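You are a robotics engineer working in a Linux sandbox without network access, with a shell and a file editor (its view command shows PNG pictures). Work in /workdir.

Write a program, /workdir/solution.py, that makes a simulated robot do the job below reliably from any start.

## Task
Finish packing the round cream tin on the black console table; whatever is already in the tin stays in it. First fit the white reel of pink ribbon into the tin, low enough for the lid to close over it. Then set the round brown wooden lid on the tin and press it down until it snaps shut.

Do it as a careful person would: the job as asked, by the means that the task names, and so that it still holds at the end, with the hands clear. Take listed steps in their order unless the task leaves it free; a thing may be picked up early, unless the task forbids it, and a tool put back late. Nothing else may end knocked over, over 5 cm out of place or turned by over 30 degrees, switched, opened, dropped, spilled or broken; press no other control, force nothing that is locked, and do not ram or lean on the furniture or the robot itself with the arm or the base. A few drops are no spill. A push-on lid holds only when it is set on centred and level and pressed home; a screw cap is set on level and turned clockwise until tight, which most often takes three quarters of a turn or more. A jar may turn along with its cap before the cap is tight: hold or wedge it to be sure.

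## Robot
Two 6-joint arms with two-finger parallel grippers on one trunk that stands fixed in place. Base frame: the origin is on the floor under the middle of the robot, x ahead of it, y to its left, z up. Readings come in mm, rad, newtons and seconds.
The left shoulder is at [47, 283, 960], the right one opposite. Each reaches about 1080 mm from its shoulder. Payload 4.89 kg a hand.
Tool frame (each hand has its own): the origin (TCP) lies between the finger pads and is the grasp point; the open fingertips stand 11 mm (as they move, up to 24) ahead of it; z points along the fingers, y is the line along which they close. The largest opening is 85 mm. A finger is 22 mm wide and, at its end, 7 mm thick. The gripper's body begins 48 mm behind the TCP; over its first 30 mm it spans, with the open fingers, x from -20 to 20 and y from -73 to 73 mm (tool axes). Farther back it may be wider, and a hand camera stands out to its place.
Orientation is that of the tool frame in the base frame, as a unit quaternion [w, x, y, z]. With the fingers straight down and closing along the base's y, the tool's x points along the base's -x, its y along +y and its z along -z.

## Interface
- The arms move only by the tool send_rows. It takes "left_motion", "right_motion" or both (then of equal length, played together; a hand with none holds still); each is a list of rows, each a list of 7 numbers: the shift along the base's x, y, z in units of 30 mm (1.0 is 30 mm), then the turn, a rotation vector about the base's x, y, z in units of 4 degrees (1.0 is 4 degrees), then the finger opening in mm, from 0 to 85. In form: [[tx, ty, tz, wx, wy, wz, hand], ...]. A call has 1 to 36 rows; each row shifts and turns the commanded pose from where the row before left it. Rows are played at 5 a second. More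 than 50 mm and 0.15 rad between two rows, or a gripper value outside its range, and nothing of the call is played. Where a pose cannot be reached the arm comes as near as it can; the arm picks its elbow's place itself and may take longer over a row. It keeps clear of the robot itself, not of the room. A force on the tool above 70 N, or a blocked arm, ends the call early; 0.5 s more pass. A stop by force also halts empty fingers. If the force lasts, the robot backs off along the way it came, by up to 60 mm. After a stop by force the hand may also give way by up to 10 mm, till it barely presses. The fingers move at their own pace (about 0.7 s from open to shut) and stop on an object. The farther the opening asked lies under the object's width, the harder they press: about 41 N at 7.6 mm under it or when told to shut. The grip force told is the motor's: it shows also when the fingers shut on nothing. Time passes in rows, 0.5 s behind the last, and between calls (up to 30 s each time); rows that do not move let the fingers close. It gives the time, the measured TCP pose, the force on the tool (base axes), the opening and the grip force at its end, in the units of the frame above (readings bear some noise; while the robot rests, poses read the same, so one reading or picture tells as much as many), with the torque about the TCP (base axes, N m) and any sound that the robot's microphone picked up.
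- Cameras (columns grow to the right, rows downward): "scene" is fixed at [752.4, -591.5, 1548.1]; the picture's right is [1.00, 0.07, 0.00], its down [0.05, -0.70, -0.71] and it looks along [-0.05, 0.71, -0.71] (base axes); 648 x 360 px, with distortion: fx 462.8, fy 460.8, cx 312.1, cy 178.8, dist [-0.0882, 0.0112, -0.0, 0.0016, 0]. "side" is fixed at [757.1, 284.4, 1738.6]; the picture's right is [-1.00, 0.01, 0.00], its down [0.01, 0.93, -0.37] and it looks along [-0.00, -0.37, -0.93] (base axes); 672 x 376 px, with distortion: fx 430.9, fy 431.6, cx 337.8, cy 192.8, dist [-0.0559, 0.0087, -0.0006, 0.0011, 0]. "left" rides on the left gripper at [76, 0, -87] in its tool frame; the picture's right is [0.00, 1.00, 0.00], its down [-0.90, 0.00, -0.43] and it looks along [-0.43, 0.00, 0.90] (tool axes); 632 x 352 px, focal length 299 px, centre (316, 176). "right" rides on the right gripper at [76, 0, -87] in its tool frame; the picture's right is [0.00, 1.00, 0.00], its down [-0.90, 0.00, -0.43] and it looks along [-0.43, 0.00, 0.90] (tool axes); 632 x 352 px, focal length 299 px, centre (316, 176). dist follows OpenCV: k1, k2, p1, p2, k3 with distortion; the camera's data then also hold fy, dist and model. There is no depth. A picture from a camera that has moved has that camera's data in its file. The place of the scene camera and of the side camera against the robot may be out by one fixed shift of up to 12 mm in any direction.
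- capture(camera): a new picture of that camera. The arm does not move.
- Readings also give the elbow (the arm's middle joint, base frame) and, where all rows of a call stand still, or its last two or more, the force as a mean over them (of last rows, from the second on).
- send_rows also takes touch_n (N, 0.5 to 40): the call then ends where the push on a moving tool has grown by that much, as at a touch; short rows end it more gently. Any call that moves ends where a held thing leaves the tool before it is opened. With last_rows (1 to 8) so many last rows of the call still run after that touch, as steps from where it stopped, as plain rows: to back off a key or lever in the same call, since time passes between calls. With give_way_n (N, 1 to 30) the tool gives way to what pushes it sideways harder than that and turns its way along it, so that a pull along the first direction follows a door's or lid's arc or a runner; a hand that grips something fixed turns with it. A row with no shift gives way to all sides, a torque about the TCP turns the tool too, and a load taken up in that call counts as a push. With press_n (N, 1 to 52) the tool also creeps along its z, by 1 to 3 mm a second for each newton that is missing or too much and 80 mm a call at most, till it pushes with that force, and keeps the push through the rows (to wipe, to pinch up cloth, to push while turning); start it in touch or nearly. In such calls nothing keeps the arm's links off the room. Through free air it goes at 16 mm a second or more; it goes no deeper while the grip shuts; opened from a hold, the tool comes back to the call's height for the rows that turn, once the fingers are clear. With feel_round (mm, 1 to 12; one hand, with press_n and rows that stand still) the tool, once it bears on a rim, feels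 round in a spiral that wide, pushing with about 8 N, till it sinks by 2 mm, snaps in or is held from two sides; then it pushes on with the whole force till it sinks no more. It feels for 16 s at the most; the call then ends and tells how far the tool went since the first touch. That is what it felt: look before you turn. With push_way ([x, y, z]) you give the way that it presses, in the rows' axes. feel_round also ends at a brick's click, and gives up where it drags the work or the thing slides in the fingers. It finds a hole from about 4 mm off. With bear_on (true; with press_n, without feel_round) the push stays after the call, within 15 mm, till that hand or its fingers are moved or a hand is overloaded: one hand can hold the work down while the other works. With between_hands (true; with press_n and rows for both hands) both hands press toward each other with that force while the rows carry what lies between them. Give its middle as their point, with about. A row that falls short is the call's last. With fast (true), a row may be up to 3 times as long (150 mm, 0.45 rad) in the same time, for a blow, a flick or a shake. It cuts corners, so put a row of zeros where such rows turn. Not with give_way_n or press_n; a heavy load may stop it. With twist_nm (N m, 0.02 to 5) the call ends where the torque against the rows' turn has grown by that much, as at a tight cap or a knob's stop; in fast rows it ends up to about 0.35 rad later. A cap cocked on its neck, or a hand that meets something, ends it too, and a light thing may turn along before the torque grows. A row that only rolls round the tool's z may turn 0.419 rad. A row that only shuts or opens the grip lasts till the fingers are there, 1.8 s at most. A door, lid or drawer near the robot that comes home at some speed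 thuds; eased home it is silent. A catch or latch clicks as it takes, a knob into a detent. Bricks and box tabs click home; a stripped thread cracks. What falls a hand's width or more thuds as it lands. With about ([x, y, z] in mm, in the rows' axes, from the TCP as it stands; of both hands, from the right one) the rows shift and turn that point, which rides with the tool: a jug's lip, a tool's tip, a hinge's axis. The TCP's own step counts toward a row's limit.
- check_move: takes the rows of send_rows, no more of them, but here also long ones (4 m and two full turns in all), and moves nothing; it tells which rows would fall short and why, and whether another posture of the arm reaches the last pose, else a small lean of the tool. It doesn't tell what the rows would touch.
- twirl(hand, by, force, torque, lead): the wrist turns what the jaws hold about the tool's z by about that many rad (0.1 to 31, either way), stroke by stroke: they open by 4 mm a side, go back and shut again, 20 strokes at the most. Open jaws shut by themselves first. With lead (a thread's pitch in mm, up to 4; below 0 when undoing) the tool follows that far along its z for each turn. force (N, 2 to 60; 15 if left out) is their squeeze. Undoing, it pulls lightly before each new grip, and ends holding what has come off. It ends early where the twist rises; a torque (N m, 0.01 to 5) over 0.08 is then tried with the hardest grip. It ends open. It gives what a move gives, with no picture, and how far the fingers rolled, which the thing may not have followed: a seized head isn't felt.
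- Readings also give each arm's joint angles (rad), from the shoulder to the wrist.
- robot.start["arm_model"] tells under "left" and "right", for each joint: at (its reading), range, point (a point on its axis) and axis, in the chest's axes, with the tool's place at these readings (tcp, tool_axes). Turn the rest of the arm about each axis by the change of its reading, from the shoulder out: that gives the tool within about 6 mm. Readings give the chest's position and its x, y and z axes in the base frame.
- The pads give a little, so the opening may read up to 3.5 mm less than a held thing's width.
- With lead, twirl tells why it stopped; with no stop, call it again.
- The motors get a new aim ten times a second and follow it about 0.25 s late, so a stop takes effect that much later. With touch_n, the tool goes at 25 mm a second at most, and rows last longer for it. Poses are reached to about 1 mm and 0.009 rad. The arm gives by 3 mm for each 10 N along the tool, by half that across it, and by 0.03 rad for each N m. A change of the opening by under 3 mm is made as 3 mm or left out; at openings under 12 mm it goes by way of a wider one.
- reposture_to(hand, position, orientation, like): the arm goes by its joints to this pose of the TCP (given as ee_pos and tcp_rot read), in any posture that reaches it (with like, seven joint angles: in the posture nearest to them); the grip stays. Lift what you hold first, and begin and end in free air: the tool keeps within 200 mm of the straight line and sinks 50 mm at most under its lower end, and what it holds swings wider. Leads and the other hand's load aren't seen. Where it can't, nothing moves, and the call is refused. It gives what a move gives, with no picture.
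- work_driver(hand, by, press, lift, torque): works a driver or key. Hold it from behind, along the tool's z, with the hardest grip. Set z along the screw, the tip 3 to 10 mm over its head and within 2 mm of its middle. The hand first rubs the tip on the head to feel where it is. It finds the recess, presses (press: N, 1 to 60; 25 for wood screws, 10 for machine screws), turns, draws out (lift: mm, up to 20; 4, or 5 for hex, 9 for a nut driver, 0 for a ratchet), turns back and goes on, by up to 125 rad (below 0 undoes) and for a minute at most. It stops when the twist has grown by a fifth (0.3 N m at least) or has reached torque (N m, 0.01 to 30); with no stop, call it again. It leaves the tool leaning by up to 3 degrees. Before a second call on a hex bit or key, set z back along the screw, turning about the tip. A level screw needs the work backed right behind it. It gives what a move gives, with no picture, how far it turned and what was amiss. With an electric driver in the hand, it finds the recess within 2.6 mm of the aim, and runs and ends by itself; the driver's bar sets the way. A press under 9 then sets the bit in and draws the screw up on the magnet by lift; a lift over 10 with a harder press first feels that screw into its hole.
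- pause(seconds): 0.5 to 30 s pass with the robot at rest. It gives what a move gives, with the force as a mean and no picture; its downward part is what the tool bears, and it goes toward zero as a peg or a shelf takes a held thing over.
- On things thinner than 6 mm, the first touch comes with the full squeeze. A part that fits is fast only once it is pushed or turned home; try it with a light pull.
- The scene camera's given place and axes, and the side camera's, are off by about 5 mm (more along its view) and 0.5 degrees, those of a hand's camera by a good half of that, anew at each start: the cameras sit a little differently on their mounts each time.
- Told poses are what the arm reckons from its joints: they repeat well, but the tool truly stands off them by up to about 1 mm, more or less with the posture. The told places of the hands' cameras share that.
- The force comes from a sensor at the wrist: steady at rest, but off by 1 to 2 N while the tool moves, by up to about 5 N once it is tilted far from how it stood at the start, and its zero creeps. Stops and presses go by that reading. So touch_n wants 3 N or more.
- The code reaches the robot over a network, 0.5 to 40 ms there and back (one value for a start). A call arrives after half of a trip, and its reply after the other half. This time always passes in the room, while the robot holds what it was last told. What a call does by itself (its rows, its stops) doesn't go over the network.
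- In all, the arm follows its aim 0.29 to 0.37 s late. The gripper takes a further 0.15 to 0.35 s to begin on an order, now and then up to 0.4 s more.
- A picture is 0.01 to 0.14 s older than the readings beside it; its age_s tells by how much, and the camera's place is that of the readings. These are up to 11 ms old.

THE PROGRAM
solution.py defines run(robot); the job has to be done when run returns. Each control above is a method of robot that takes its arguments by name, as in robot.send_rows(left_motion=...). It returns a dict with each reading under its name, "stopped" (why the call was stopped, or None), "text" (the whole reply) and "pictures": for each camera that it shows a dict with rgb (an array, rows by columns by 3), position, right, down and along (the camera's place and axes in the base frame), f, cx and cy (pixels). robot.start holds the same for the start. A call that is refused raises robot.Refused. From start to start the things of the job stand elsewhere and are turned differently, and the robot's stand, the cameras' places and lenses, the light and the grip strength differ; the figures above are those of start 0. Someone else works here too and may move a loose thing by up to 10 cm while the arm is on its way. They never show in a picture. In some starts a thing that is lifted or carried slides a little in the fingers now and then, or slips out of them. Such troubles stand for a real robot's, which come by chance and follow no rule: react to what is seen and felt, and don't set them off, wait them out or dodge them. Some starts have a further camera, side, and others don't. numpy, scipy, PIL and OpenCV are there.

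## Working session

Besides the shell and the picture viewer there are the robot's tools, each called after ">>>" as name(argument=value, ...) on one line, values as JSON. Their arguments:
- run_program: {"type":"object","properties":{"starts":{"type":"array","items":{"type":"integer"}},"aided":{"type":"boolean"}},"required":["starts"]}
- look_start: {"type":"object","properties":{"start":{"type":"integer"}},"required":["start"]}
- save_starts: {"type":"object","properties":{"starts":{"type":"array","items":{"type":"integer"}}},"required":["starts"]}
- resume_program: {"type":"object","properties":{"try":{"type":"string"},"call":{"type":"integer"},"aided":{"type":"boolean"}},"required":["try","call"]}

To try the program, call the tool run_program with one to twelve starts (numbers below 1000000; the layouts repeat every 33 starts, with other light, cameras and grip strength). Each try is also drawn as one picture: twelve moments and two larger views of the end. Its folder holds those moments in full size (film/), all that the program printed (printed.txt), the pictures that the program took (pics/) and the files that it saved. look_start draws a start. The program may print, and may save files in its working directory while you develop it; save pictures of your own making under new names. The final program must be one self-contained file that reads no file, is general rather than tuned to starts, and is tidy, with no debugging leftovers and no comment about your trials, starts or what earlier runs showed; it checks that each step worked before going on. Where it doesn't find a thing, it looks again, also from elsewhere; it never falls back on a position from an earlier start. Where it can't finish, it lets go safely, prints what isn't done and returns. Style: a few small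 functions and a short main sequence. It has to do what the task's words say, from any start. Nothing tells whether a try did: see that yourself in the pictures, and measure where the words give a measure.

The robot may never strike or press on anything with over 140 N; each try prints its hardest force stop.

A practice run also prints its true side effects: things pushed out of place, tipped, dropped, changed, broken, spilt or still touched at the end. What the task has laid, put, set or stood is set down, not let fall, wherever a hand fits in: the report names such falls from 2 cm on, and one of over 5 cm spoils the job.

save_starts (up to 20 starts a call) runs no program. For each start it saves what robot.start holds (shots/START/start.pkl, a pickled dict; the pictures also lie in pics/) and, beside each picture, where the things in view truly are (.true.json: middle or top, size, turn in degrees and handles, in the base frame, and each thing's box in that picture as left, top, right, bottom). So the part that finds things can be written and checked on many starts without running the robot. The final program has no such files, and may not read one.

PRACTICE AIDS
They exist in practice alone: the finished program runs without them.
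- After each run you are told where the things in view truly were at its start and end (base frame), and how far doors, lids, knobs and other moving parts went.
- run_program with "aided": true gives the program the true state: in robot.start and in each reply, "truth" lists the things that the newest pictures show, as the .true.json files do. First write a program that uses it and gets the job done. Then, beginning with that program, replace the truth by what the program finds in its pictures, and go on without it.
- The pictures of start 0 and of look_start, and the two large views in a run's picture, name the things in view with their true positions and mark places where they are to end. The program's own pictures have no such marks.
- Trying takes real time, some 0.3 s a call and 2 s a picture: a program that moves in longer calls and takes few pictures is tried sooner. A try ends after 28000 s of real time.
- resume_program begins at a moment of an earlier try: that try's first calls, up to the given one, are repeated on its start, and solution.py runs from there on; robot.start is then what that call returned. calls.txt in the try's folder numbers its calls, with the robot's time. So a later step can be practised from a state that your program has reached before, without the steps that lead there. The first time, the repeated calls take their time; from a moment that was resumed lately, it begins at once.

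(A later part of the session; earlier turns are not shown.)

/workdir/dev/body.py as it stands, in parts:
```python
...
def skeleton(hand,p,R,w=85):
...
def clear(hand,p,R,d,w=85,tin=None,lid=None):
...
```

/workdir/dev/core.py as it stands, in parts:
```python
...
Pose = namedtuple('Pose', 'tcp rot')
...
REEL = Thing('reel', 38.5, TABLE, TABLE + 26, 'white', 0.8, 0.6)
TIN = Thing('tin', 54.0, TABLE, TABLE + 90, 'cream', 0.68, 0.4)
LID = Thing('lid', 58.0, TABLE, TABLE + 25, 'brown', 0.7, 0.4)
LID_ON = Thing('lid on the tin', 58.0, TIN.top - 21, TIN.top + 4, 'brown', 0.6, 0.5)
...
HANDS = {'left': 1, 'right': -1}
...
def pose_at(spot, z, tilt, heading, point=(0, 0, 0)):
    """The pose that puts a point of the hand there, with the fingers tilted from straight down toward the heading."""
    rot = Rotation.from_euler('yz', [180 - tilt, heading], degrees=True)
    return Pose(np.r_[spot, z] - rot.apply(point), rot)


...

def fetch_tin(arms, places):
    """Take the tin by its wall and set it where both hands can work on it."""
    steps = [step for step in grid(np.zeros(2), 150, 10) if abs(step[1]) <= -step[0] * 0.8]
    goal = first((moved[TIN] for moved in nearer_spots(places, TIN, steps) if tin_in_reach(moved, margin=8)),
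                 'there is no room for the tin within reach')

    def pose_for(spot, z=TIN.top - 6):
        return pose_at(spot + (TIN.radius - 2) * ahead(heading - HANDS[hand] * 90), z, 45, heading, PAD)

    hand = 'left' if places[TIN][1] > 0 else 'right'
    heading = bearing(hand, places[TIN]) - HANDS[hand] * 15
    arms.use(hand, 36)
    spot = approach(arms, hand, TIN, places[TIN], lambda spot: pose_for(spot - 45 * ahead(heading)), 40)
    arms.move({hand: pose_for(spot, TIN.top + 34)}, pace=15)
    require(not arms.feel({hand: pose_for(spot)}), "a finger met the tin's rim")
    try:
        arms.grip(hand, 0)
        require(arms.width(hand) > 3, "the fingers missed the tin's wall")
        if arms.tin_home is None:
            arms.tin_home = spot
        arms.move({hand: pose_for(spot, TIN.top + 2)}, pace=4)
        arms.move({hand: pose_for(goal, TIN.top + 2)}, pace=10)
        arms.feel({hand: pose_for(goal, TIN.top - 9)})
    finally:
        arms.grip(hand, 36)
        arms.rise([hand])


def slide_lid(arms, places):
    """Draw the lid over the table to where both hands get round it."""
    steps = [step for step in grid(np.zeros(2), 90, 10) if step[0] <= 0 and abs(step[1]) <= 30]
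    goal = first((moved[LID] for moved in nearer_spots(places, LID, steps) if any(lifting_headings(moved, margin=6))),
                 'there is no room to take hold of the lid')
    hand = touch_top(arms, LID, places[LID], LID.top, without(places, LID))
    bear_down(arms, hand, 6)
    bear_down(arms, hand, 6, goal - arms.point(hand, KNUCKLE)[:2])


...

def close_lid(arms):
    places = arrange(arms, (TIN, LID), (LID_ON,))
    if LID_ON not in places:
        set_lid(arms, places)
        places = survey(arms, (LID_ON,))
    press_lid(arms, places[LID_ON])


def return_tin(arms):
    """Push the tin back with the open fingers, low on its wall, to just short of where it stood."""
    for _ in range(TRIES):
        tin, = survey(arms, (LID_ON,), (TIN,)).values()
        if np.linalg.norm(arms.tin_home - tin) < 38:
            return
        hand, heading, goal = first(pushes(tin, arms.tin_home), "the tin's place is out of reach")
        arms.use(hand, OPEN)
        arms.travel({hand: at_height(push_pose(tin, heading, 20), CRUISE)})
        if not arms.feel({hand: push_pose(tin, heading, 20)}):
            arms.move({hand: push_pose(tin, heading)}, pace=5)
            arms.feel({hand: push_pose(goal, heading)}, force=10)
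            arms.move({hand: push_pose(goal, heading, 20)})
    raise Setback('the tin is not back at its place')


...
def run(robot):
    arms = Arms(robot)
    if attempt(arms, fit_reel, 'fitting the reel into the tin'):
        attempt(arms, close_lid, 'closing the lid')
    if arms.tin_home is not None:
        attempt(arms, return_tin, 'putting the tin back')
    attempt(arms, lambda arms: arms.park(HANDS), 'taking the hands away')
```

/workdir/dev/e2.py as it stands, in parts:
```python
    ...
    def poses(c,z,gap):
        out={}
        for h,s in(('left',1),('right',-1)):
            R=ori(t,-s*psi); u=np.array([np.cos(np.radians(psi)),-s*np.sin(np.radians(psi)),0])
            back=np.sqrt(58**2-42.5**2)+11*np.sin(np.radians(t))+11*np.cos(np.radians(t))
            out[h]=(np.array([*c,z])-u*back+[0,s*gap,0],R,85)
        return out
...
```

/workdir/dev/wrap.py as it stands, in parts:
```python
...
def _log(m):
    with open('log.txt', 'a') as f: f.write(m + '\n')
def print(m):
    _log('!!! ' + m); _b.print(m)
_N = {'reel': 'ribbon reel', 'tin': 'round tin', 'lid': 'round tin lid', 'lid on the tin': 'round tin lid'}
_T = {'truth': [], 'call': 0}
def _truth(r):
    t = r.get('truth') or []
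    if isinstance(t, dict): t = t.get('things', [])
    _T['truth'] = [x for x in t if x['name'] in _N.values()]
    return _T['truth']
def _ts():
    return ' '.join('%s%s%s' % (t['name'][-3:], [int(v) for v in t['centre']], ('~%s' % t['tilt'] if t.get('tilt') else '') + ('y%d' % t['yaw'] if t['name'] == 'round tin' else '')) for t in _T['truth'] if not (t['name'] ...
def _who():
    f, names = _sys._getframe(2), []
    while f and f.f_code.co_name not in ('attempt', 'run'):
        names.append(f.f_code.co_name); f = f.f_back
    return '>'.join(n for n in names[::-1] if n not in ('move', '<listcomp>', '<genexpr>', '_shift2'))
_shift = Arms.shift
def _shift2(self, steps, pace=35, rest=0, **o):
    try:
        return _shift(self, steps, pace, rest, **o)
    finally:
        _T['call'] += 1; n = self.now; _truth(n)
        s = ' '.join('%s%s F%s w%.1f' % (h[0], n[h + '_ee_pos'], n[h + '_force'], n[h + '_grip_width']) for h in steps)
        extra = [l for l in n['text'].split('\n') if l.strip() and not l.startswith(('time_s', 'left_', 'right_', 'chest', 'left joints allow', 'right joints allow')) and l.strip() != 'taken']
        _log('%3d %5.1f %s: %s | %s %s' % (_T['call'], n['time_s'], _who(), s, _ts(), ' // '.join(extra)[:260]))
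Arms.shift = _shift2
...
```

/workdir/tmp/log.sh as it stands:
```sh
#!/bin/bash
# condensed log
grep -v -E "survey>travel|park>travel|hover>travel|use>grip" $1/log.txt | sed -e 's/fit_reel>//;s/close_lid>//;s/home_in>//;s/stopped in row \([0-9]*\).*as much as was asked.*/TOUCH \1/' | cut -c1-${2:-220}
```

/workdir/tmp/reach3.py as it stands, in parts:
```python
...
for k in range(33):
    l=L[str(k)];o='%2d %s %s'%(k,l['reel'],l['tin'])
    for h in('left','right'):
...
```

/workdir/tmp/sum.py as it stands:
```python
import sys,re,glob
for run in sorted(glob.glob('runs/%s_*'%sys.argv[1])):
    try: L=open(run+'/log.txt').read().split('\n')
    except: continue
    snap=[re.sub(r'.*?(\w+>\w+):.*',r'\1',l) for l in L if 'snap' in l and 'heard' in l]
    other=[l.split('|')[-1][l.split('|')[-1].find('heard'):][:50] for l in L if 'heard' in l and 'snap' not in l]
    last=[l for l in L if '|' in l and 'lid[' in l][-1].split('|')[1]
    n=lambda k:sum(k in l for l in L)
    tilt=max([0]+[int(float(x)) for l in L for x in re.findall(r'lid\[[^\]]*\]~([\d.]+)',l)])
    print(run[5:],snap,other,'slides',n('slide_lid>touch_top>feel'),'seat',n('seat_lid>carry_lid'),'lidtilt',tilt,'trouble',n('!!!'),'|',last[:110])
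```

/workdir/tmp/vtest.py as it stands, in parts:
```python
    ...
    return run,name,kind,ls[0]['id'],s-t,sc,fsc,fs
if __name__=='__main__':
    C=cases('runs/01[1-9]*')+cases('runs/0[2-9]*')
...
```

>>> run_program(starts=[38,43,47,49,58,65,40,48,52,54,63,64], aided=true)

```text
start 38: the program ran to its end; ended at 229 s after 153 calls; force stops 0; side effects: none; picture: runs/014_start38/film.png
truly, at the start (base frame, mm): ribbon reel middle [932.0, 277.0, 758.0], turned 10.0 degrees; round tin middle [1064.0, 126.0, 790.0], turned 125.0 degrees
truly, at the end (base frame, mm): ribbon reel middle [1053.0, 119.0, 788.0], turned -4.0 degrees; round tin middle [1049.0, 115.0, 790.0], turned 117.0 degrees; card blank middle [655.0, -560.0, 880.0], turned -93.0 degrees; embossing folder middle [468.0, -615.0, 940.0], turned to -0.0 degrees (shut 0.0, open 105.0); embosser bed middle [470.0, -620.0, 930.0], slid to -1.0 (shut -1.0, open 237.0); kraft gift tag middle [805.0, -560.0, 881.0], turned -86.0 degrees
truly, parts that move: embossing folder turns from 0 (shut) to 105 (open) degrees: -0 at the start, -0 to -0 on the way, -0 at the end; embosser bed slides from -1 (shut) to 237 (open) mm: -1 at the start, -1 to -1 on the way, -1 at the end; near console drawer slides from 0 (shut) to 240 (open) mm: 0 at the start, 0 to 0 on the way, 0 at the end
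Trouble while fitting the reel into the tin: a move was stopped (stopped in row 3 (left hand): the held thing left the tool; the commanded pose is now the measured one).

start 43: the program ran to its end; ended at 132 s after 96 calls; force stops 0; side effects: none; picture: runs/014_start43/film.png
truly, at the start (base frame, mm): ribbon reel middle [860.0, -37.0, 758.0], turned -153.0 degrees; round tin middle [1013.0, -75.0, 790.0], turned -166.0 degrees; card blank middle [605.0, -660.0, 880.0], turned -93.0 degrees; kraft gift tag middle [755.0, -660.0, 881.0], turned -86.0 degrees; ink pad middle [895.0, -670.0, 887.0], turned -90.0 degrees; kraft gift tag middle [755.0, -800.0, 881.0], turned -90.0 degrees
truly, at the end (base frame, mm): ribbon reel middle [1013.0, -75.0, 788.0], turned -154.0 degrees; round tin middle [1013.0, -75.0, 790.0], turned -166.0 degrees; card blank middle [605.0, -660.0, 880.0], turned -93.0 degrees; kraft gift tag middle [755.0, -660.0, 881.0], turned -86.0 degrees
truly, parts that move: near console drawer slides from 0 (shut) to 240 (open) mm: 0 at the start, 0 to 0 on the way, 0 at the end

start 47: the program ran to its end; ended at 157 s after 114 calls; force stops 0; side effects: none; picture: runs/014_start47/film.png
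truly, at the start (base frame, mm): ribbon reel middle [910.0, 290.0, 758.0], turned 92.0 degrees; round tin middle [971.0, 95.0, 790.0], turned -120.0 degrees
truly, at the end (base frame, mm): ribbon reel middle [970.0, 94.0, 788.0], turned 89.0 degrees; round tin middle [970.0, 95.0, 790.0], turned -120.0 degrees; card blank middle [655.0, -560.0, 880.0], turned -93.0 degrees; embossing folder middle [468.0, -615.0, 940.0], turned to -0.0 degrees (shut 0.0, open 105.0); embosser bed middle [470.0, -620.0, 930.0], slid to -1.0 (shut -1.0, open 237.0); kraft gift tag middle [805.0, -560.0, 881.0], turned -86.0 degrees
truly, parts that move: embossing folder turns from 0 (shut) to 105 (open) degrees: -0 at the start, -0 to -0 on the way, -0 at the end; embosser bed slides from -1 (shut) to 237 (open) mm: -1 at the start, -1 to -1 on the way, -1 at the end; near console drawer slides from 0 (shut) to 240 (open) mm: 0 at the start, 0 to 0 on the way, 0 at the end
Trouble while fitting the reel into the tin: a move was stopped (stopped in row 4 (left hand): the held thing left the tool; the commanded pose is now the measured one).

start 49: the program ran to its end; ended at 200 s after 140 calls; force stops 0; side effects: none; picture: runs/014_start49/film.png
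truly, at the start (base frame, mm): ribbon reel middle [832.0, 12.0, 758.0], turned -51.0 degrees; round tin middle [1070.0, -113.0, 790.0], turned -179.0 degrees; card blank middle [605.0, -610.0, 880.0], turned -93.0 degrees; embossing folder middle [418.0, -665.0, 940.0], turned to -0.0 degrees (shut 0.0, open 105.0); embosser bed middle [420.0, -670.0, 930.0], slid to -1.0 (shut -1.0, open 237.0); kraft gift tag middle [755.0, -610.0, 881.0], turned -86.0 degrees
truly, at the end (base frame, mm): ribbon reel middle [1056.0, -103.0, 788.0], turned -60.0 degrees; round tin middle [1055.0, -102.0, 790.0], turned -179.0 degrees; card blank middle [605.0, -610.0, 880.0], turned -93.0 degrees; kraft gift tag middle [755.0, -610.0, 881.0], turned -86.0 degrees; embossing folder middle [418.0, -665.0, 940.0], turned to -0.0 degrees (shut 0.0, open 105.0); embosser bed middle [420.0, -670.0, 930.0], slid to -1.0 (shut -1.0, open 237.0)
truly, parts that move: embossing folder turns from 0 (shut) to 105 (open) degrees: -0 at the start, -0 to -0 on the way, -0 at the end; embosser bed slides from -1 (shut) to 237 (open) mm: -1 at the start, -1 to -1 on the way, -1 at the end; near console drawer slides from 0 (shut) to 240 (open) mm: 0 at the start, 0 to 0 on the way, 0 at the end

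start 58: the program ran to its end; ended at 132 s after 97 calls; force stops 0; side effects: none; picture: runs/014_start58/film.png
truly, at the start (base frame, mm): ribbon reel middle [806.0, 220.0, 758.0], turned 41.0 degrees; round tin middle [1020.0, -76.0, 790.0], turned 68.0 degrees; round tin lid middle [880.0, -220.0, 757.0], turned 0.0 degrees; card blank middle [555.0, -660.0, 880.0], turned -93.0 degrees
truly, at the end (base frame, mm): ribbon reel middle [1020.0, -77.0, 788.0], turned 21.0 degrees; round tin middle [1020.0, -77.0, 790.0], turned 67.0 degrees; card blank middle [555.0, -660.0, 880.0], turned -93.0 degrees; kraft gift tag middle [705.0, -660.0, 881.0], turned -86.0 degrees; ring binder middle [1000.0, 318.0, 887.0], turned -89.0 degrees; paper flower vase middle [1020.0, 210.0, 996.0], turned 0.0 degrees; ring binder middle [999.0, 366.0, 887.0], turned -89.0 degrees; ring binder middle [998.0, 413.0, 887.0], turned -89.0 degrees
truly, parts that move: near console drawer slides from 0 (shut) to 240 (open) mm: 0 at the start, 0 to 0 on the way, 0 at the end

start 65: the program ran to its end; ended at 170 s after 128 calls; force stops 0; side effects: none; picture: runs/014_start65/film.png
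truly, at the start (base frame, mm): ribbon reel middle [814.0, 188.0, 758.0], turned 127.0 degrees; round tin middle [1020.0, 73.0, 790.0], turned -147.0 degrees; card blank middle [555.0, -560.0, 880.0], turned -93.0 degrees
truly, at the end (base frame, mm): ribbon reel middle [989.0, 54.0, 788.0], turned 120.0 degrees; round tin middle [988.0, 54.0, 790.0], turned -148.0 degrees; card blank middle [555.0, -560.0, 880.0], turned -93.0 degrees; kraft gift tag middle [705.0, -560.0, 881.0], turned -86.0 degrees; ink pad middle [845.0, -570.0, 887.0], turned -90.0 degrees; embossing folder middle [368.0, -615.0, 940.0], turned to -0.0 degrees (shut 0.0, open 105.0); embosser bed middle [370.0, -620.0, 930.0], slid to -1.0 (shut -1.0, open 237.0); paper flower vase middle [1020.0, 310.0, 996.0], turned 0.0 degrees; ring binder middle [990.0, 415.0, 887.0], turned -90.0 degrees; kraft gift tag middle [705.0, -700.0, 881.0], turned -90.0 degrees
truly, parts that move: near console drawer slides from 0 (shut) to 240 (open) mm: 0 at the start, 0 to 0 on the way, 0 at the end; embossing folder turns from 0 (shut) to 105 (open) degrees: -0 at the start, -0 to -0 on the way, -0 at the end; embosser bed slides from -1 (shut) to 237 (open) mm: -1 at the start, -1 to -1 on the way, -1 at the end

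start 40: the program ran to its end; ended at 167 s after 122 calls; force stops 0; side effects: none; picture: runs/014_start40/film.png
truly, at the start (base frame, mm): ribbon reel middle [833.0, 88.0, 758.0], turned 31.0 degrees; round tin middle [1015.0, -30.0, 790.0], turned -51.0 degrees
truly, at the end (base frame, mm): ribbon reel middle [995.0, -30.0, 788.0], turned 12.0 degrees; round tin middle [994.0, -30.0, 790.0], turned -47.0 degrees; card blank middle [605.0, -660.0, 880.0], turned -93.0 degrees; kraft gift tag middle [755.0, -660.0, 881.0], turned -86.0 degrees
truly, parts that move: near console drawer slides from 0 (shut) to 240 (open) mm: 0 at the start, 0 to 0 on the way, 0 at the end

start 48: the program ran to its end; ended at 170 s after 123 calls; force stops 0; side effects: none; picture: runs/014_start48/film.png
truly, at the start (base frame, mm): ribbon reel middle [825.0, 140.0, 758.0], turned 77.0 degrees; round tin middle [1013.0, 38.0, 790.0], turned -77.0 degrees; card blank middle [605.0, -660.0, 880.0], turned -93.0 degrees; kraft gift tag middle [755.0, -660.0, 881.0], turned -86.0 degrees; round tin lid middle [930.0, -220.0, 757.0], turned 0.0 degrees
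truly, at the end (base frame, mm): ribbon reel middle [986.0, 37.0, 788.0], turned 76.0 degrees; round tin middle [985.0, 37.0, 790.0], turned -76.0 degrees; card blank middle [605.0, -660.0, 880.0], turned -93.0 degrees; kraft gift tag middle [755.0, -660.0, 881.0], turned -86.0 degrees
truly, parts that move: near console drawer slides from 0 (shut) to 240 (open) mm: 0 at the start, 0 to 0 on the way, 0 at the end

start 52: the program ran to its end; ended at 138 s after 97 calls; force stops 0; side effects: none; picture: runs/014_start52/film.png
truly, at the start (base frame, mm): ribbon reel middle [859.0, 139.0, 758.0], turned 42.0 degrees; round tin middle [1007.0, 30.0, 790.0], turned 179.0 degrees
truly, at the end (base frame, mm): ribbon reel middle [1007.0, 29.0, 788.0], turned 45.0 degrees; round tin middle [1006.0, 30.0, 790.0], turned 179.0 degrees; card blank middle [605.0, -660.0, 880.0], turned -93.0 degrees; kraft gift tag middle [755.0, -660.0, 881.0], turned -86.0 degrees
truly, parts that move: near console drawer slides from 0 (shut) to 240 (open) mm: 0 at the start, 0 to 0 on the way, 0 at the end

start 54: the program ran to its end; ended at 166 s after 123 calls; force stops 0; side effects: none; picture: runs/014_start54/film.png
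truly, at the start (base frame, mm): ribbon reel middle [838.0, 242.0, 758.0], turned 14.0 degrees; round tin middle [1014.0, -2.0, 790.0], turned 135.0 degrees
truly, at the end (base frame, mm): ribbon reel middle [982.0, 0.0, 788.0], turned -2.0 degrees; round tin middle [981.0, 0.0, 790.0], turned 136.0 degrees; card blank middle [605.0, -610.0, 880.0], turned -93.0 degrees; kraft gift tag middle [755.0, -610.0, 881.0], turned -86.0 degrees; embossing folder middle [418.0, -665.0, 940.0], turned to -0.0 degrees (shut 0.0, open 105.0); embosser bed middle [420.0, -670.0, 930.0], slid to -1.0 (shut -1.0, open 237.0)
truly, parts that move: near console drawer slides from 0 (shut) to 240 (open) mm: 0 at the start, 0 to 0 on the way, 0 at the end; embossing folder turns from 0 (shut) to 105 (open) degrees: -0 at the start, -0 to -0 on the way, -0 at the end; embosser bed slides from -1 (shut) to 237 (open) mm: -1 at the start, -1 to -1 on the way, -1 at the end

start 63: the program ran to its end; ended at 150 s after 109 calls; force stops 0; side effects: none; picture: runs/014_start63/film.png
truly, at the start (base frame, mm): ribbon reel middle [809.0, 165.0, 758.0], turned 152.0 degrees; round tin middle [977.0, -57.0, 790.0], turned -78.0 degrees
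truly, at the end (base frame, mm): ribbon reel middle [974.0, -59.0, 788.0], turned 135.0 degrees; round tin middle [976.0, -58.0, 790.0], turned -78.0 degrees; card blank middle [555.0, -660.0, 880.0], turned -93.0 degrees; kraft gift tag middle [705.0, -660.0, 881.0], turned -86.0 degrees; ring binder middle [990.0, 315.0, 887.0], turned -90.0 degrees; ring binder middle [990.0, 362.0, 887.0], turned -90.0 degrees; paper flower vase middle [1020.0, 210.0, 996.0], turned 0.0 degrees; ring binder middle [990.0, 410.0, 887.0], turned -90.0 degrees
truly, parts that move: near console drawer slides from 0 (shut) to 240 (open) mm: 0 at the start, 0 to 0 on the way, 0 at the end
Trouble while fitting the reel into the tin: the reel has moved out of reach.

start 64: the program ran to its end; ended at 129 s after 97 calls; force stops 0; side effects: none; picture: runs/014_start64/film.png
truly, at the start (base frame, mm): ribbon reel middle [790.0, 68.0, 758.0], turned 70.0 degrees; round tin middle [928.0, -83.0, 790.0], turned -87.0 degrees; round tin lid middle [880.0, -220.0, 757.0], turned 0.0 degrees; paper flower vase middle [1020.0, 210.0, 996.0], turned 0.0 degrees
truly, at the end (base frame, mm): ribbon reel middle [924.0, -82.0, 788.0], turned 51.0 degrees; round tin middle [926.0, -83.0, 790.0], turned -87.0 degrees; card blank middle [555.0, -660.0, 880.0], turned -93.0 degrees; kraft gift tag middle [705.0, -660.0, 881.0], turned -86.0 degrees; ring binder middle [990.0, 315.0, 887.0], turned -90.0 degrees; ring binder middle [990.0, 362.0, 887.0], turned -90.0 degrees; paper flower vase middle [1020.0, 210.0, 996.0], turned 0.0 degrees; ring binder middle [990.0, 410.0, 887.0], turned -90.0 degrees; round tin lid middle [926.0, -83.0, 826.0], turned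 -15.0 degrees
truly, parts that move: near console drawer slides from 0 (shut) to 240 (open) mm: 0 at the start, 0 to 0 on the way, 0 at the end
```

```bash
cd /workdir; python3 tmp/sum.py 014; for s in 38 47 63; do echo ==$s; grep -B4 -A1 -m1 '!!!' runs/014_start$s/log.txt | sed 's/fit_reel>//;s/approach>home_in>hover>//' | cut -c1-230; done; echo; tmp/log.sh runs/014_start58 190 | grep -v lower_lid | grep -v "find.*_left" | cut -c1-190
```

```text
014_start38 ['press_lid>bear_down'] [] slides 0 seat 1 lidtilt 1 trouble 1 |  eel[1053, 119, 788] tin[1049, 115, 790]y117 lid[1049, 115, 826] 
014_start40 ['release_lid>spread'] [] slides 0 seat 1 lidtilt 2 trouble 0 |  eel[995, -30, 788] tin[994, -30, 790]y-47 lid[994, -29, 827] 
014_start43 ['press_lid>bear_down'] [] slides 0 seat 1 lidtilt 2 trouble 0 |  eel[1013, -75, 788] tin[1013, -75, 790]y-166 lid[1013, -75, 826] 
014_start47 ['release_lid>spread'] [] slides 0 seat 1 lidtilt 1 trouble 1 |  eel[970, 94, 788] tin[970, 95, 790]y-120 lid[969, 95, 827] 
014_start48 ['release_lid>spread'] [] slides 0 seat 1 lidtilt 1 trouble 0 |  eel[986, 37, 788] tin[985, 37, 790]y-76 lid[985, 37, 827] 
014_start49 ['release_lid>spread'] [] slides 0 seat 1 lidtilt 2 trouble 0 |  eel[1056, -103, 788] tin[1055, -102, 790]y-179 lid[1054, -102, 827] 
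014_start52 ['release_lid>spread'] [] slides 0 seat 1 lidtilt 1 trouble 0 |  eel[1007, 29, 788] tin[1006, 30, 790]y179 lid[1005, 30, 827] 
014_start54 ['release_lid>spread'] [] slides 0 seat 1 lidtilt 2 trouble 0 |  eel[982, 0, 788] tin[981, 0, 790]y136 lid[981, 0, 827] 
014_start58 ['release_lid>spread'] [] slides 0 seat 1 lidtilt 2 trouble 0 |  eel[1020, -77, 788] tin[1020, -77, 790]y67 lid[1020, -78, 827] 
014_start63 ['release_lid>spread'] [] slides 0 seat 1 lidtilt 2 trouble 1 |  eel[974, -59, 788] tin[976, -58, 790]y-78 lid[976, -58, 827] 
014_start64 ['press_lid>bear_down'] [] slides 0 seat 1 lidtilt 1 trouble 0 |  eel[924, -82, 788] tin[926, -83, 790]y-87 lid[926, -83, 826] 
014_start65 ['release_lid>spread'] [] slides 0 seat 1 lidtilt 1 trouble 0 |  eel[989, 54, 788] tin[988, 54, 790]y-148 lid[988, 54, 827] 
==38
 40  62.4 put_reel>travel>rise: l[891.9, 315.8, 899.6] F[0.4, -0.5, -0.5] w70.7 | eel[897, 315, 869]~4 tin[975, 82, 790]y121 
 41  64.5 put_reel>travel: l[891.9, 81.7, 900.2] F[-0.1, 0.6, 0.7] w70.7 | eel[897, 79, 870]~3 tin[975, 82, 790]y121 lid[980, -120, 757] 
 42  66.0 put_reel>travel: l[970.7, 81.7, 900.4] F[-0.3, -0.2, 0.1] w62.4 | eel[979, 86, 788] tin[975, 82, 790]y121 lid[980, -120, 757] stopped in row 3 (left hand): the held thing left the tool; the commanded pose is now the meas
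 43  67.4 put_reel>grip: l[970.7, 81.6, 900.6] F[0.1, -0.2, 0.1] w85.1 | eel[979, 86, 788] tin[975, 82, 790]y121 lid[980, -120, 757] 
!!! Trouble while fitting the reel into the tin: a move was stopped (stopped in row 3 (left hand): the held thing left the tool; the commanded pose is now the measured one).
 44  69.5 arrange>survey>travel: l[759.9, 81.9, 900.6] F[0.1, -0.1, 0.5] w85.1 r[600.5, -150.0, 1039.9] F[0.3, -0.1, -0.1] w85.1 | eel[979, 86, 788] tin[975, 82, 790]y121 lid[980, -120, 757] 
==47
 14  19.4 put_reel>feel: l[904.6, 290.6, 775.9] F[0.2, 0.1, -0.2] w85.2 | eel[910, 290, 758] tin[971, 95, 790]y-120 lid[980, -120, 757] 
 15  21.8 put_reel>grip: l[904.5, 290.5, 776.0] F[0.3, 0.0, 0.1] w75.6 | eel[910, 290, 758] tin[971, 95, 790]y-120 lid[980, -120, 757] 
 16  23.1 put_reel>travel>rise: l[904.3, 290.6, 897.9] F[0.4, 0.1, -0.8] w67.2 | eel[909, 290, 758] tin[971, 95, 790]y-120 stopped in row 4 (left hand): the held thing left the tool; the commanded pose is now the measured one
 17  24.4 put_reel>grip: l[904.4, 290.6, 897.9] F[0.3, 0.2, -1.0] w85.2 | eel[909, 290, 758] tin[971, 95, 790]y-120 
!!! Trouble while fitting the reel into the tin: a move was stopped (stopped in row 4 (left hand): the held thing left the tool; the commanded pose is now the measured one).
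 18  26.0 arrange>survey>travel: l[759.6, 290.9, 898.0] F[0.8, -0.1, -0.4] w85.2 r[600.0, -149.5, 1039.7] F[0.0, 0.1, 0.2] w85.2 | eel[909, 290, 758] tin[971, 95, 790]y-120 
==63
  8  12.9 put_reel>travel: r[759.6, 162.1, 900.3] F[-0.1, 0.0, -0.9] w85.3 | eel[809, 165, 758] tin[977, -57, 790]y-78 lid[880, -220, 757] 
  9  14.0 put_reel>travel: r[806.1, 161.6, 899.4] F[-0.6, 0.0, -1.1] w85.3 | eel[809, 165, 758] tin[977, -57, 790]y-78 lid[880, -220, 757] 
 10  15.6 put_reel>travel: r[806.6, 161.1, 811.3] F[0.0, 0.1, -1.0] w85.3 | eel[829, 217, 758] tin[977, -57, 790]y-78 lid[880, -220, 757] 
      find reel in ['011_right']: [828.5  216.75] score 0.83 err [-0.5 -0.2]
!!! Trouble while fitting the reel into the tin: the reel has moved out of reach.
 12  16.9 arrange>survey>rise: r[806.5, 160.9, 899.8] F[-0.1, 0.5, -1.6] w85.3 | eel[829, 217, 758] tin[977, -57, 790]y-78 lid[880, -220, 757] 

      find tin in ['004_right']: [1016.25  -75.75] score 0.90 err [-3.8  0.2]
      find lid in ['004_right']: [ 878.25 -219.75] score 0.96 err [-1.8  0.2]
      find reel in ['004_right']: [1014.75  207.75] score 0.70 err [208.8 -12.2]
      find reel in ['011_right']: [806.25 219.75] score 0.94 err [ 0.2 -0.2]
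      find reel in ['013_right']: [806.  219.5] score 0.95 err [ 0.  -0.5]
 14  19.4 put_reel>feel: r[800.7, 214.4, 776.0] F[-0.4, -0.2, -0.1] w85.2 | eel[806, 220, 758] tin[1020, -76, 790]y68 lid[880, -220, 757] 
 15  20.8 put_reel>grip: r[800.5, 214.6, 775.0] F[0.2, -0.9, 0.1] w76.8 | eel[806, 220, 758] tin[1020, -76, 790]y68 lid[880, -220, 757] 
      find tin in ['020_right']: [1019.25  -76.75] score 0.59 err [-0.8 -0.8]
      find tin in ['022_right']: [1019.75  -76.25] score 0.58 err [-0.2 -0.2]
 23  31.7 put_reel>feel: r[1012.8, -78.9, 846.3] F[0.0, -0.1, -0.2] w76.8 | eel[1020, -76, 828] tin[1020, -76, 790]y68 lid[880, -220, 757] 
 24  32.9 put_reel>grip: r[1012.8, -78.9, 846.3] F[-0.4, -0.3, 0.1] w81.2 | eel[1019, -77, 788] tin[1020, -77, 790]y67 lid[880, -220, 757] 
 25  34.0 put_reel>rise: r[1012.7, -78.7, 899.4] F[-0.2, -0.5, -0.5] w81.2 | eel[1019, -77, 788] tin[1020, -77, 790]y67 lid[880, -220, 757] 
      find tin in ['029_right']: [1019.5   -76.75] score 0.60 err [-0.5  0.2]
      find tin in ['031_right']: [1019.25  -77.  ] score 0.60 err [-0.8  0. ]
 32  44.0 touch_top>feel: r[1016.2, -77.6, 822.6] F[-0.8, -0.7, 0.1] w0.0 | eel[1020, -77, 788] tin[1020, -76, 790]y67 lid[880, -220, 757] TOUCH 17
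 33  45.2 arrange>survey>rise: r[1016.0, -77.7, 899.2] F[-0.4, -0.2, -0.3] w0.0 | eel[1020, -77, 788] tin[1020, -76, 790]y67 lid[880, -220, 757] 
      find tin in ['037_right']: [1016.25  -76.25] score 0.89 err [-3.8 -0.2]
      find lid in ['037_right']: [ 878.25 -219.75] score 0.96 err [-1.8  0.2]
 40  56.5 set_lid>hover: l[824.8, -180.3, 901.9] F[-1.1, 0.4, 1.3] w85.2 r[874.8, -285.2, 902.3] F[0.3, -0.1, 0.1] w85.2 | eel[1020, -77, 788] tin[1020, -76, 790]y67 lid[880, -220, 757] 
 41  58.4 set_lid>hover: l[826.9, -180.0, 803.9] F[-1.2, -0.3, 1.5] w85.2 r[875.3, -285.6, 803.6] F[0.4, -0.2, 0.0] w85.2 | eel[1020, -77, 788] tin[1020, -76, 790]y67 lid[880, -220, 757] 
 44  59.7 set_lid>hover: l[827.6, -180.2, 804.1] F[-1.1, 0.1, 0.9] w85.2 r[876.3, -285.9, 804.0] F[0.6, -0.8, -0.3] w85.2 | eel[1020, -77, 788] tin[1020, -76, 790]y67 lid[880, -220, 757] 
 47  62.7 set_lid>feel: l[827.4, -180.0, 762.9] F[-1.0, -0.3, 1.4] w85.2 r[876.9, -286.0, 764.8] F[0.7, -0.2, 0.3] w85.2 | eel[1020, -77, 788] tin[1020, -76, 790]y67 lid[880, -220, 757] 
 48  64.3 set_lid: l[837.9, -188.3, 764.2] F[-1.2, 0.9, 1.5] w85.2 r[878.5, -274.3, 763.6] F[0.4, -2.2, 0.5] w85.6 | eel[1020, -77, 788] tin[1020, -76, 790]y67 lid[881, -221, 757] 
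 49  65.6 set_lid>squeeze_lid>spread: l[838.4, -189.3, 764.4] F[-4.1, 5.7, 1.3] w86.0 r[878.2, -274.1, 764.3] F[3.5, -6.1, -0.3] w86.0 | eel[1020, -77, 788] tin[1020, -76, 790]y67 lid[881, -
 50  66.8 set_lid>squeeze_lid>spread: l[838.7, -189.5, 764.3] F[-5.4, 9.2, 2.0] w86.0 r[878.5, -273.8, 764.2] F[4.6, -9.6, -0.2] w86.0 | eel[1020, -77, 788] tin[1020, -76, 790]y67 lid[881, -
 51  68.0 set_lid>squeeze_lid>spread: l[839.3, -189.7, 764.1] F[-8.1, 12.3, 2.7] w86.3 r[878.5, -274.0, 764.4] F[6.8, -13.2, -0.7] w86.3 | eel[1020, -77, 788] tin[1020, -76, 790]y67 lid[882,
 52  69.2 set_lid>squeeze_lid>spread: l[839.3, -190.0, 764.1] F[-9.5, 15.3, 3.1] w86.3 r[878.3, -274.2, 764.6] F[8.6, -15.2, -0.5] w86.3 | eel[1020, -77, 788] tin[1020, -76, 790]y67 lid[882,
 53  71.9 set_lid>seat_lid>hover>carry_lid: l[839.1, -190.0, 877.9] F[-10.1, 14.2, 0.9] w86.3 r[877.9, -274.5, 879.3] F[10.0, -15.0, -0.1] w86.3 | eel[1020, -77, 788] tin[1020, -76, 790]y67 
 54  75.5 set_lid>seat_lid>hover>carry_lid: l[981.1, -34.2, 877.3] F[-3.3, 12.2, 0.8] w86.3 r[997.7, -125.7, 878.0] F[3.5, -13.0, -0.7] w86.3 | eel[1020, -77, 788] tin[1020, -76, 790]y67 lid
 55  76.7 set_lid>seat_lid>hover>carry_lid: l[983.2, -35.2, 861.5] F[-3.4, 12.7, 0.6] w86.3 r[999.6, -126.7, 861.8] F[3.1, -13.2, 0.3] w86.3 | eel[1020, -77, 788] tin[1020, -76, 790]y67 lid[
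 58  78.1 set_lid>seat_lid>hover>carry_lid: l[986.2, -36.2, 862.4] F[-3.7, 13.2, 0.2] w86.3 r[1002.7, -127.6, 862.9] F[3.2, -14.0, 0.5] w86.3 | eel[1020, -77, 788] tin[1020, -76, 790]y67 lid
 61  79.5 set_lid>seat_lid>carry_lid: l[987.2, -36.2, 859.7] F[-3.5, 13.8, -0.6] w86.3 r[1004.0, -127.7, 859.3] F[3.3, -14.7, 1.5] w86.3 | eel[1020, -77, 788] tin[1020, -76, 790]y67 lid[1020
 77 100.1 set_lid>release_lid>spread: l[982.8, -23.3, 828.7] F[-0.4, -0.1, 1.3] w85.2 r[1004.9, -136.9, 827.9] F[-0.2, -0.7, 0.0] w85.2 | eel[1020, -78, 788] tin[1020, -77, 790]y67 lid[1020,
 78 101.5 set_lid>release_lid>rise: l[983.3, -21.6, 900.0] F[0.2, -0.6, 0.6] w85.2 r[1005.3, -136.9, 899.5] F[0.2, -0.4, 0.1] w85.2 | eel[1020, -78, 788] tin[1020, -77, 790]y67 lid[1020, -78
 79 102.5 set_lid>release_lid: l[942.2, 21.4, 901.2] F[-0.1, -0.4, 0.6] w85.2 r[982.7, -191.8, 902.0] F[0.2, -0.5, -0.2] w85.2 | eel[1020, -78, 788] tin[1020, -77, 790]y67 lid[1020, -78, 827
      find lid on the tin in ['083_right']: [1018.5   -76.75] score 0.92 err [-1.5  1.2]
      find lid on the tin in ['090_right']: [1020.  -78.] score 0.83 err [0. 0.]
      find lid on the tin in ['092_right']: [1020.25  -78.  ] score 0.80 err [0.2 0. ]
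 93 123.2 press_lid>touch_top>feel: r[1016.3, -79.1, 866.3] F[-0.4, -0.1, 0.9] w0.0 | eel[1020, -77, 788] tin[1020, -77, 790]y67 lid[1020, -78, 827] TOUCH 9
 94 125.0 press_lid>bear_down: r[1016.3, -79.2, 865.5] F[-2.4, -1.6, 17.4] w0.0 | eel[1020, -77, 788] tin[1020, -77, 790]y67 lid[1020, -78, 827] 
```

View /workdir/runs/014_start58/film.png

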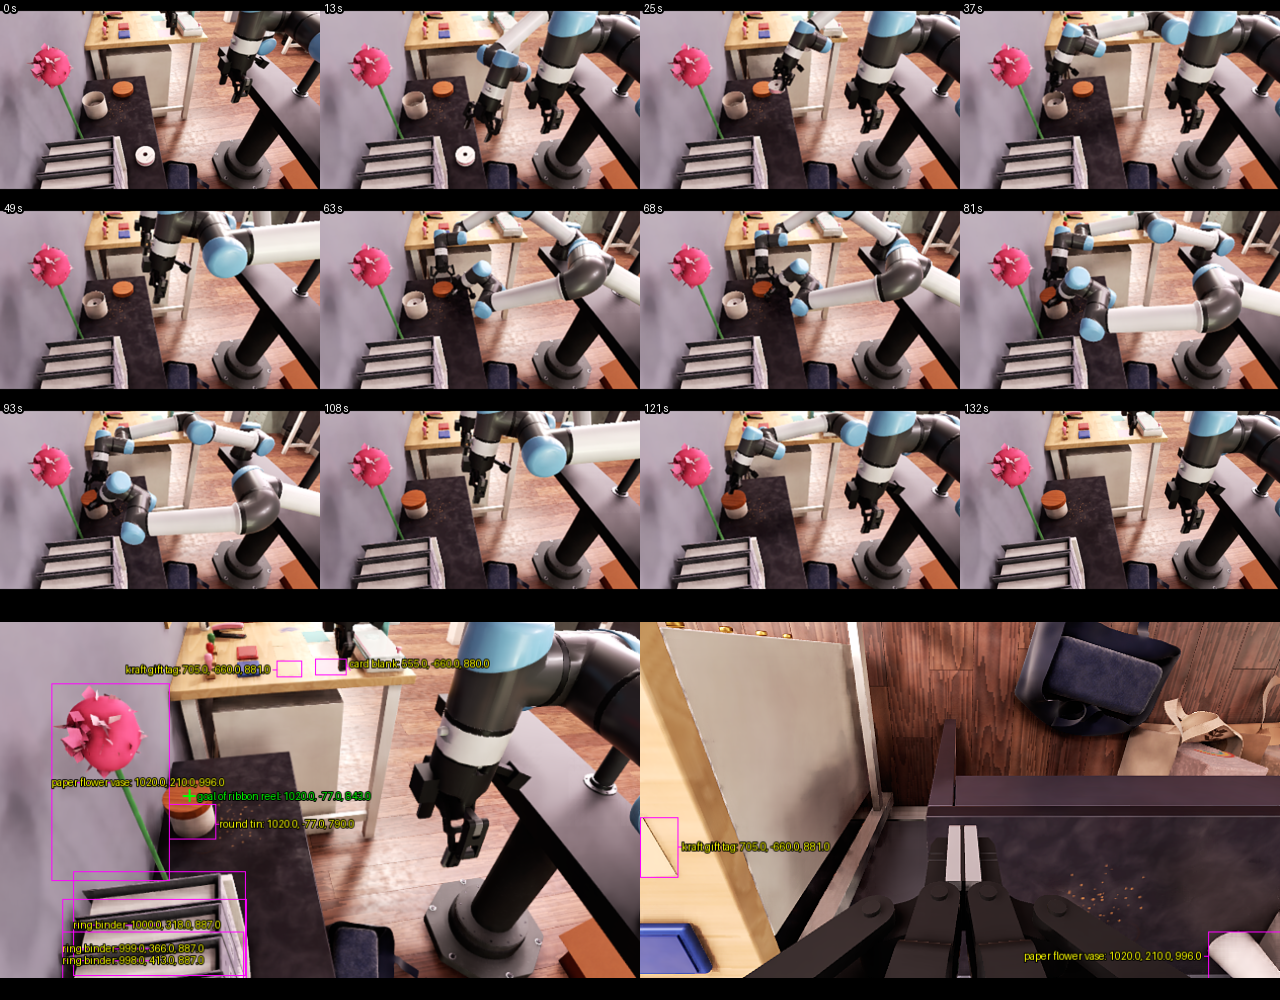

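```bash
cd /workdir && cat > tmp/mock.py <<'E'
import sys,numpy as np,importlib
sys.path.insert(0,'dev')
import core,body
from core import *
W={}
def who():
    f,n=sys._getframe(2),[]
    while f and f.f_code.co_name not in('attempt','run'): n.append(f.f_code.co_name);f=f.f_back
    return [x for x in n[::-1] if x not in('move','<listcomp>','<genexpr>','<lambda>','w','fit_reel','close_lid','home_in','arrange')]
class Robot:
    class Refused(Exception):pass
class MA(Arms):
    def __init__(s,robot):
        s.robot=robot;s.opening=dict.fromkeys(HANDS,85.);s.snapped=False;s.tin_home=None
        s.P={h:pose_at((503,247*k),1090,0,0) for h,k in HANDS.items()};s.w=dict(s.opening)
    def pose(s,h): return s.P[h]
    def force(s,h): return np.zeros(3)
    def width(s,h): return s.w[h]
    def look(s,h):
        if W['moveto'] is not None and 'put_reel' in who(): W['P'][REEL]=W['moveto'];W['moveto']=None
    def shift(s,steps,pace=35,rest=0,**o):
        n=who();hit=False
        if 'touch_n' in o and 'touch_top' in n: steps={h:(w+[0,0,9],t) for h,(w,t) in steps.items()};hit=True
        if 'press_n' in o and 'press_lid' in n: s.snapped=True
        K=int(max(max(np.linalg.norm(w)/12,np.linalg.norm(t)/0.05) for w,t in steps.values()))+1
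        P0=dict(s.P)
        for k in np.linspace(0,1,K+1)[1:]:
            for h,(w,t) in steps.items():
                R=Rotation.from_rotvec(np.array(t)*k);p=P0[h]
                c=P0['right'].tcp+o['about'] if 'about' in o else p.tcp
                s.P[h]=Pose(c+w*k+R.apply(p.tcp-c),R*p.rot)
                sl,C=body.clear(h,s.P[h].tcp,s.P[h].rot,W['d'],s.opening[h])
                W['log'].append((sl,'reach',h[0],'>'.join(n)))
                for name,(v,part) in C.items(): W['log'].append((v,name+'-'+part,h[0],'>'.join(n)))
            if W.get('self'):
                A,B=[body.skeleton(h,*s.P[h],s.opening[h])[0] for h in HANDS]
                A=[a for a in A if a[2]!='finger'];d=np.linalg.norm(np.array([a[0] for a in A])[:,None]-np.array([b[0] for b in B]),axis=2)-np.array([a[1] for a in A])[:,None]-np.array([b[1] for b in B])
                W['log'].append((d.min(),'self','b','>'.join(n)))
        for h in steps:
            s.w[h]=s.opening[h]
            if 'put_reel' in n and s.opening[h]==67: s.w[h]=76
            if 'fetch_tin' in n and s.opening[h]==0: s.w[h]=8
        if 'fetch_tin' in n and 'feel' in n and s.opening[h]==0: W['P'][TIN]=sys._getframe(3).f_locals['goal']
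        if 'slide_lid' in n and 'press_n' in o: W['P'][LID]=W['P'][LID]+steps[h][0][:2]
        if 'return_tin' in n and o.get('touch_n')==10: W['P'][TIN]=W['P'][LID_ON]=sys._getframe(3).f_locals['goal']
        if 'put_reel' in n and s.opening[h]==81: W['P'].pop(REEL,0)
        if 'release_lid' in n and LID in W['P']: W['P'].pop(LID);W['P'][LID_ON]=W['P'][TIN]
        return hit
core.Arms=MA
core.find=lambda cams,thing,spots,below=0:(W['P'][thing]+W['err'],1.) if thing in W['P'] else (spots[0],0.)
core.clamp_force=lambda a:20
core.check_clamp=lambda a:None
def sim(k,moveto=None,err=(0,0),selfc=False):
    l=body.L[str(k)];W.update(P={t:np.array(l[t.name],float) for t in(TIN,LID,REEL)},d=l['d'],log=[],moveto=moveto,err=np.array(err),self=selfc)
    out=[];core.print=out.append
    core.run(Robot());return out,W['log']
def worst(log,lim=25):
    B={}
    for v,what,h,n in log:
        key=(what.split('-')[0],n.split('>')[0]+('>rel' if 'release' in n else '>seat' if 'seat' in n else ''))
        if v<(lim if what!='reach' else 8) and (key not in B or v<B[key][0]): B[key]=(v,what,h,n)
    return '; '.join('%d %s %s %s'%(v,w,h,n.replace('approach>hover>','').replace('set_lid>','')) for v,w,h,n in sorted(B.values()))
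def job(k):
    out,log=sim(k,selfc=True);return '%2d %s %s'%(k,worst(log),out or '')
if __name__=='__main__':
    from multiprocessing import Pool
    for r in Pool(2).imap(job,[int(a) for a in sys.argv[1:]] or range(33)): print(r)
E
time OMP_NUM_THREADS=1 python3 tmp/mock.py
```

```text
 0  
 1  
 2 6 rack-wrist1 l fetch_tin>feel; 8 vase-finger l release_lid>spread; 16 rack-wrist3 l release_lid>spread; 18 vase-finger l seat_lid>lower_lid>carry_lid; 19 rack-wrist1 l touch_top>feel; 24 rack-wrist1 l survey>rise 
 3  
 4 22 craft-wrist1 r set_lid 
 5 14 craft-wrist1 r set_lid 
 6  
 7  
 8  
 9  
10  
11  
12 22 craft-wrist1 r set_lid 
13  
14 14 craft-wrist1 r set_lid 
15  
16  
17 22 craft-wrist1 r set_lid 
18  
19  
20  
21  
22  
23 22 craft-wrist1 r set_lid 
24  
25 19 rack-wrist1 l seat_lid>lower_lid>carry_lid; 22 rack-wrist1 l release_lid>spread 
26  
27  
28 22 craft-wrist1 r set_lid 
29 22 craft-wrist1 r set_lid 
30  
31  
32 22 craft-wrist1 r set_lid 
real	0m19.077s
user	0m36.108s
sys	0m0.168s
```

```bash
cd /workdir && python3 - <<'E'
p='dev/wrap.py'; s=open(p).read()
s=s.replace("""    _T['truth'] = [x for x in t if x['name'] in _N.values()]
""","""    _T['truth'] = [x for x in t if x['name'] in _N.values()]
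    _T['other'] = sorted([x['name'][-4:], *x['centre'][:2]] for x in t if x['name'] in ('ring binder', 'paper flower vase'))
""")
s=s.replace("""        _log('%3d""","""        with open('poses.jsonl', 'a') as f:
            f.write(_json.dumps({'call': _T['call'], 'who': _who(), 'other': _T['other'], **{k: np.asarray(v).tolist() for k, v in n.items() if k.startswith(('left_', 'right_'))}}) + '\\n')
        _log('%3d""")
open(p,'w').write(s)
E
cat dev/core.py dev/wrap.py > solution.py
```

```text
(no output)
```

>>> run_program(starts=[58,35], aided=true)

```text
start 58: the program ran to its end; ended at 161 s after 118 calls; force stops 0; side effects: none; picture: runs/015_start58/film.png
truly, at the start (base frame, mm): ribbon reel middle [806.0, 220.0, 758.0], turned 41.0 degrees; round tin middle [1020.0, -76.0, 790.0], turned 68.0 degrees; round tin lid middle [880.0, -220.0, 757.0], turned 0.0 degrees; card blank middle [555.0, -660.0, 880.0], turned -93.0 degrees
truly, at the end (base frame, mm): ribbon reel middle [1020.0, -79.0, 788.0], turned 29.0 degrees; round tin middle [1019.0, -78.0, 790.0], turned 68.0 degrees; card blank middle [555.0, -660.0, 880.0], turned -93.0 degrees; kraft gift tag middle [705.0, -660.0, 881.0], turned -86.0 degrees; ring binder middle [999.0, 319.0, 887.0], turned -89.0 degrees; paper flower vase middle [1020.0, 210.0, 996.0], turned 0.0 degrees; ring binder middle [998.0, 367.0, 887.0], turned -89.0 degrees; ring binder middle [997.0, 414.0, 887.0], turned -89.0 degrees
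truly, parts that move: near console drawer slides from 0 (shut) to 240 (open) mm: 0 at the start, 0 to 0 on the way, 0 at the end
Trouble while fitting the reel into the tin: a move was stopped (stopped in row 8 (right hand): the held thing left the tool; the commanded pose is now the measured one).

start 35: the program ran to its end; ended at 201 s after 137 calls; force stops 0; side effects: none; picture: runs/015_start35/film.png
truly, at the start (base frame, mm): ribbon reel middle [866.0, 115.0, 758.0], turned -20.0 degrees; round tin middle [1054.0, 69.0, 790.0], turned -114.0 degrees
truly, at the end (base frame, mm): ribbon reel middle [1036.0, 59.0, 788.0], turned -17.0 degrees; round tin middle [1036.0, 59.0, 790.0], turned -115.0 degrees; card blank middle [555.0, -660.0, 880.0], turned -93.0 degrees; kraft gift tag middle [705.0, -660.0, 881.0], turned -86.0 degrees; paper flower vase middle [1020.0, 210.0, 996.0], turned 0.0 degrees; ring binder middle [1003.0, 312.0, 887.0], turned -88.0 degrees; ring binder middle [1002.0, 360.0, 887.0], turned -88.0 degrees; ring binder middle [1000.0, 407.0, 887.0], turned -88.0 degrees
truly, parts that move: near console drawer slides from 0 (shut) to 240 (open) mm: 0 at the start, 0 to 0 on the way, 0 at the end
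```

```bash
cd /workdir && cat > tmp/knock.py <<'E'
import sys,json,glob,numpy as np
for run in sys.argv[1:]:
    last={};prev=None
    for l in map(json.loads,open(run+'/poses.jsonl')):
        cur={}
        for n,x,y in l['other']:
            if n=='vase': cur['vase']=(x,y)
        b=sorted((y,x) for n,x,y in l['other'] if n=='nder')
        if b and b[0][0]%50<25 and b[0][0]<440 and ('b' not in last or abs(b[0][0]-last['b'][1])<25): cur['b']=b[0][::-1]
        for k,v in cur.items():
            if k in last and np.abs(np.subtract(v,last[k])).max()>=1:
                print(run,l['call'],l['who'][-60:],k,last[k],'->',v,'| from',prev['left_ee_pos'],'to',l['left_ee_pos'],l['left_tcp_rot'],'elbow',l['left_elbow'])
        last.update(cur);prev=l
E
python3 tmp/knock.py runs/015_start58 runs/015_start35;  grep -B4 -A1 -m1 '!!!' runs/015_start58/log.txt | sed 's/fit_reel>//;s/approach>home_in>hover>//' | cut -c1-200
```

```text
runs/015_start58 95 close_lid>set_lid>seat_lid>lower_lid>carry_lid b (990.0, 315.0) -> (991.0, 315.0) | from [986.2, -37.0, 837.2] to [986.8, -36.9, 835.4] [0.313, 0.404, 0.847, -0.144] elbow [462.8, 315.9, 1044.0]
runs/015_start58 98 close_lid>set_lid>release_lid>spread b (991.0, 315.0) -> (995.0, 319.0) | from [987.1, -37.5, 833.1] to [982.3, -25.6, 827.8] [0.311, 0.409, 0.845, -0.149] elbow [462.0, 322.0, 1058.2]
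runs/015_start58 99 close_lid>set_lid>release_lid>rise b (995.0, 319.0) -> (999.0, 319.0) | from [982.3, -25.6, 827.8] to [983.7, -23.2, 898.9] [0.31, 0.408, 0.846, -0.149] elbow [454.0, 325.0, 1088.9]
runs/015_start35 14 fit_reel>arrange>fetch_tin b (990.0, 315.0) -> (1001.0, 312.0) | from [985.0, 52.4, 872.4] to [1021.0, 27.2, 871.2] [0.362, 0.271, 0.884, -0.115] elbow [459.8, 335.1, 1074.8]
runs/015_start35 15 fit_reel>arrange>fetch_tin>feel b (1001.0, 312.0) -> (1003.0, 312.0) | from [1021.0, 27.2, 871.2] to [1022.2, 25.5, 833.7] [0.369, 0.274, 0.881, -0.114] elbow [466.0, 334.0, 1052.9]
 15  21.6 put_reel>grip: r[800.1, 212.7, 775.2] F[0.3, -0.9, 0.5] w76.8 | eel[807, 219, 758] tin[1020, -76, 790]y68 lid[880, -220, 757] 
 16  23.0 put_reel>travel>rise: r[800.0, 213.4, 899.7] F[-0.1, -0.4, -0.7] w76.5 | eel[807, 219, 877]~2 tin[1020, -76, 790]y68 
 17  25.2 put_reel>travel: r[800.3, -29.2, 899.4] F[-0.3, -0.2, 0.0] w63.6 | eel[813, 25, 758] tin[1020, -76, 790]y68 lid[880, -220, 757] stopped in row 8 (right hand): the held thing left the tool; t
 18  26.4 put_reel>grip: r[800.1, -28.7, 899.5] F[-0.7, -0.2, -0.3] w85.2 | eel[813, 25, 758] tin[1020, -76, 790]y68 lid[880, -220, 757] 
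!!! Trouble while fitting the reel into the tin: a move was stopped (stopped in row 8 (right hand): the held thing left the tool; the commanded pose is now the measured one).
 19  28.1 arrange>survey>travel: l[601.0, 149.9, 1040.5] F[-0.4, 0.4, 0.3] w85.2 r[760.3, -29.3, 899.2] F[0.1, -0.5, 0.0] w85.2 | eel[813, 25, 758] tin[1020, -76, 790]y68 lid[880, -220, 757] 
```

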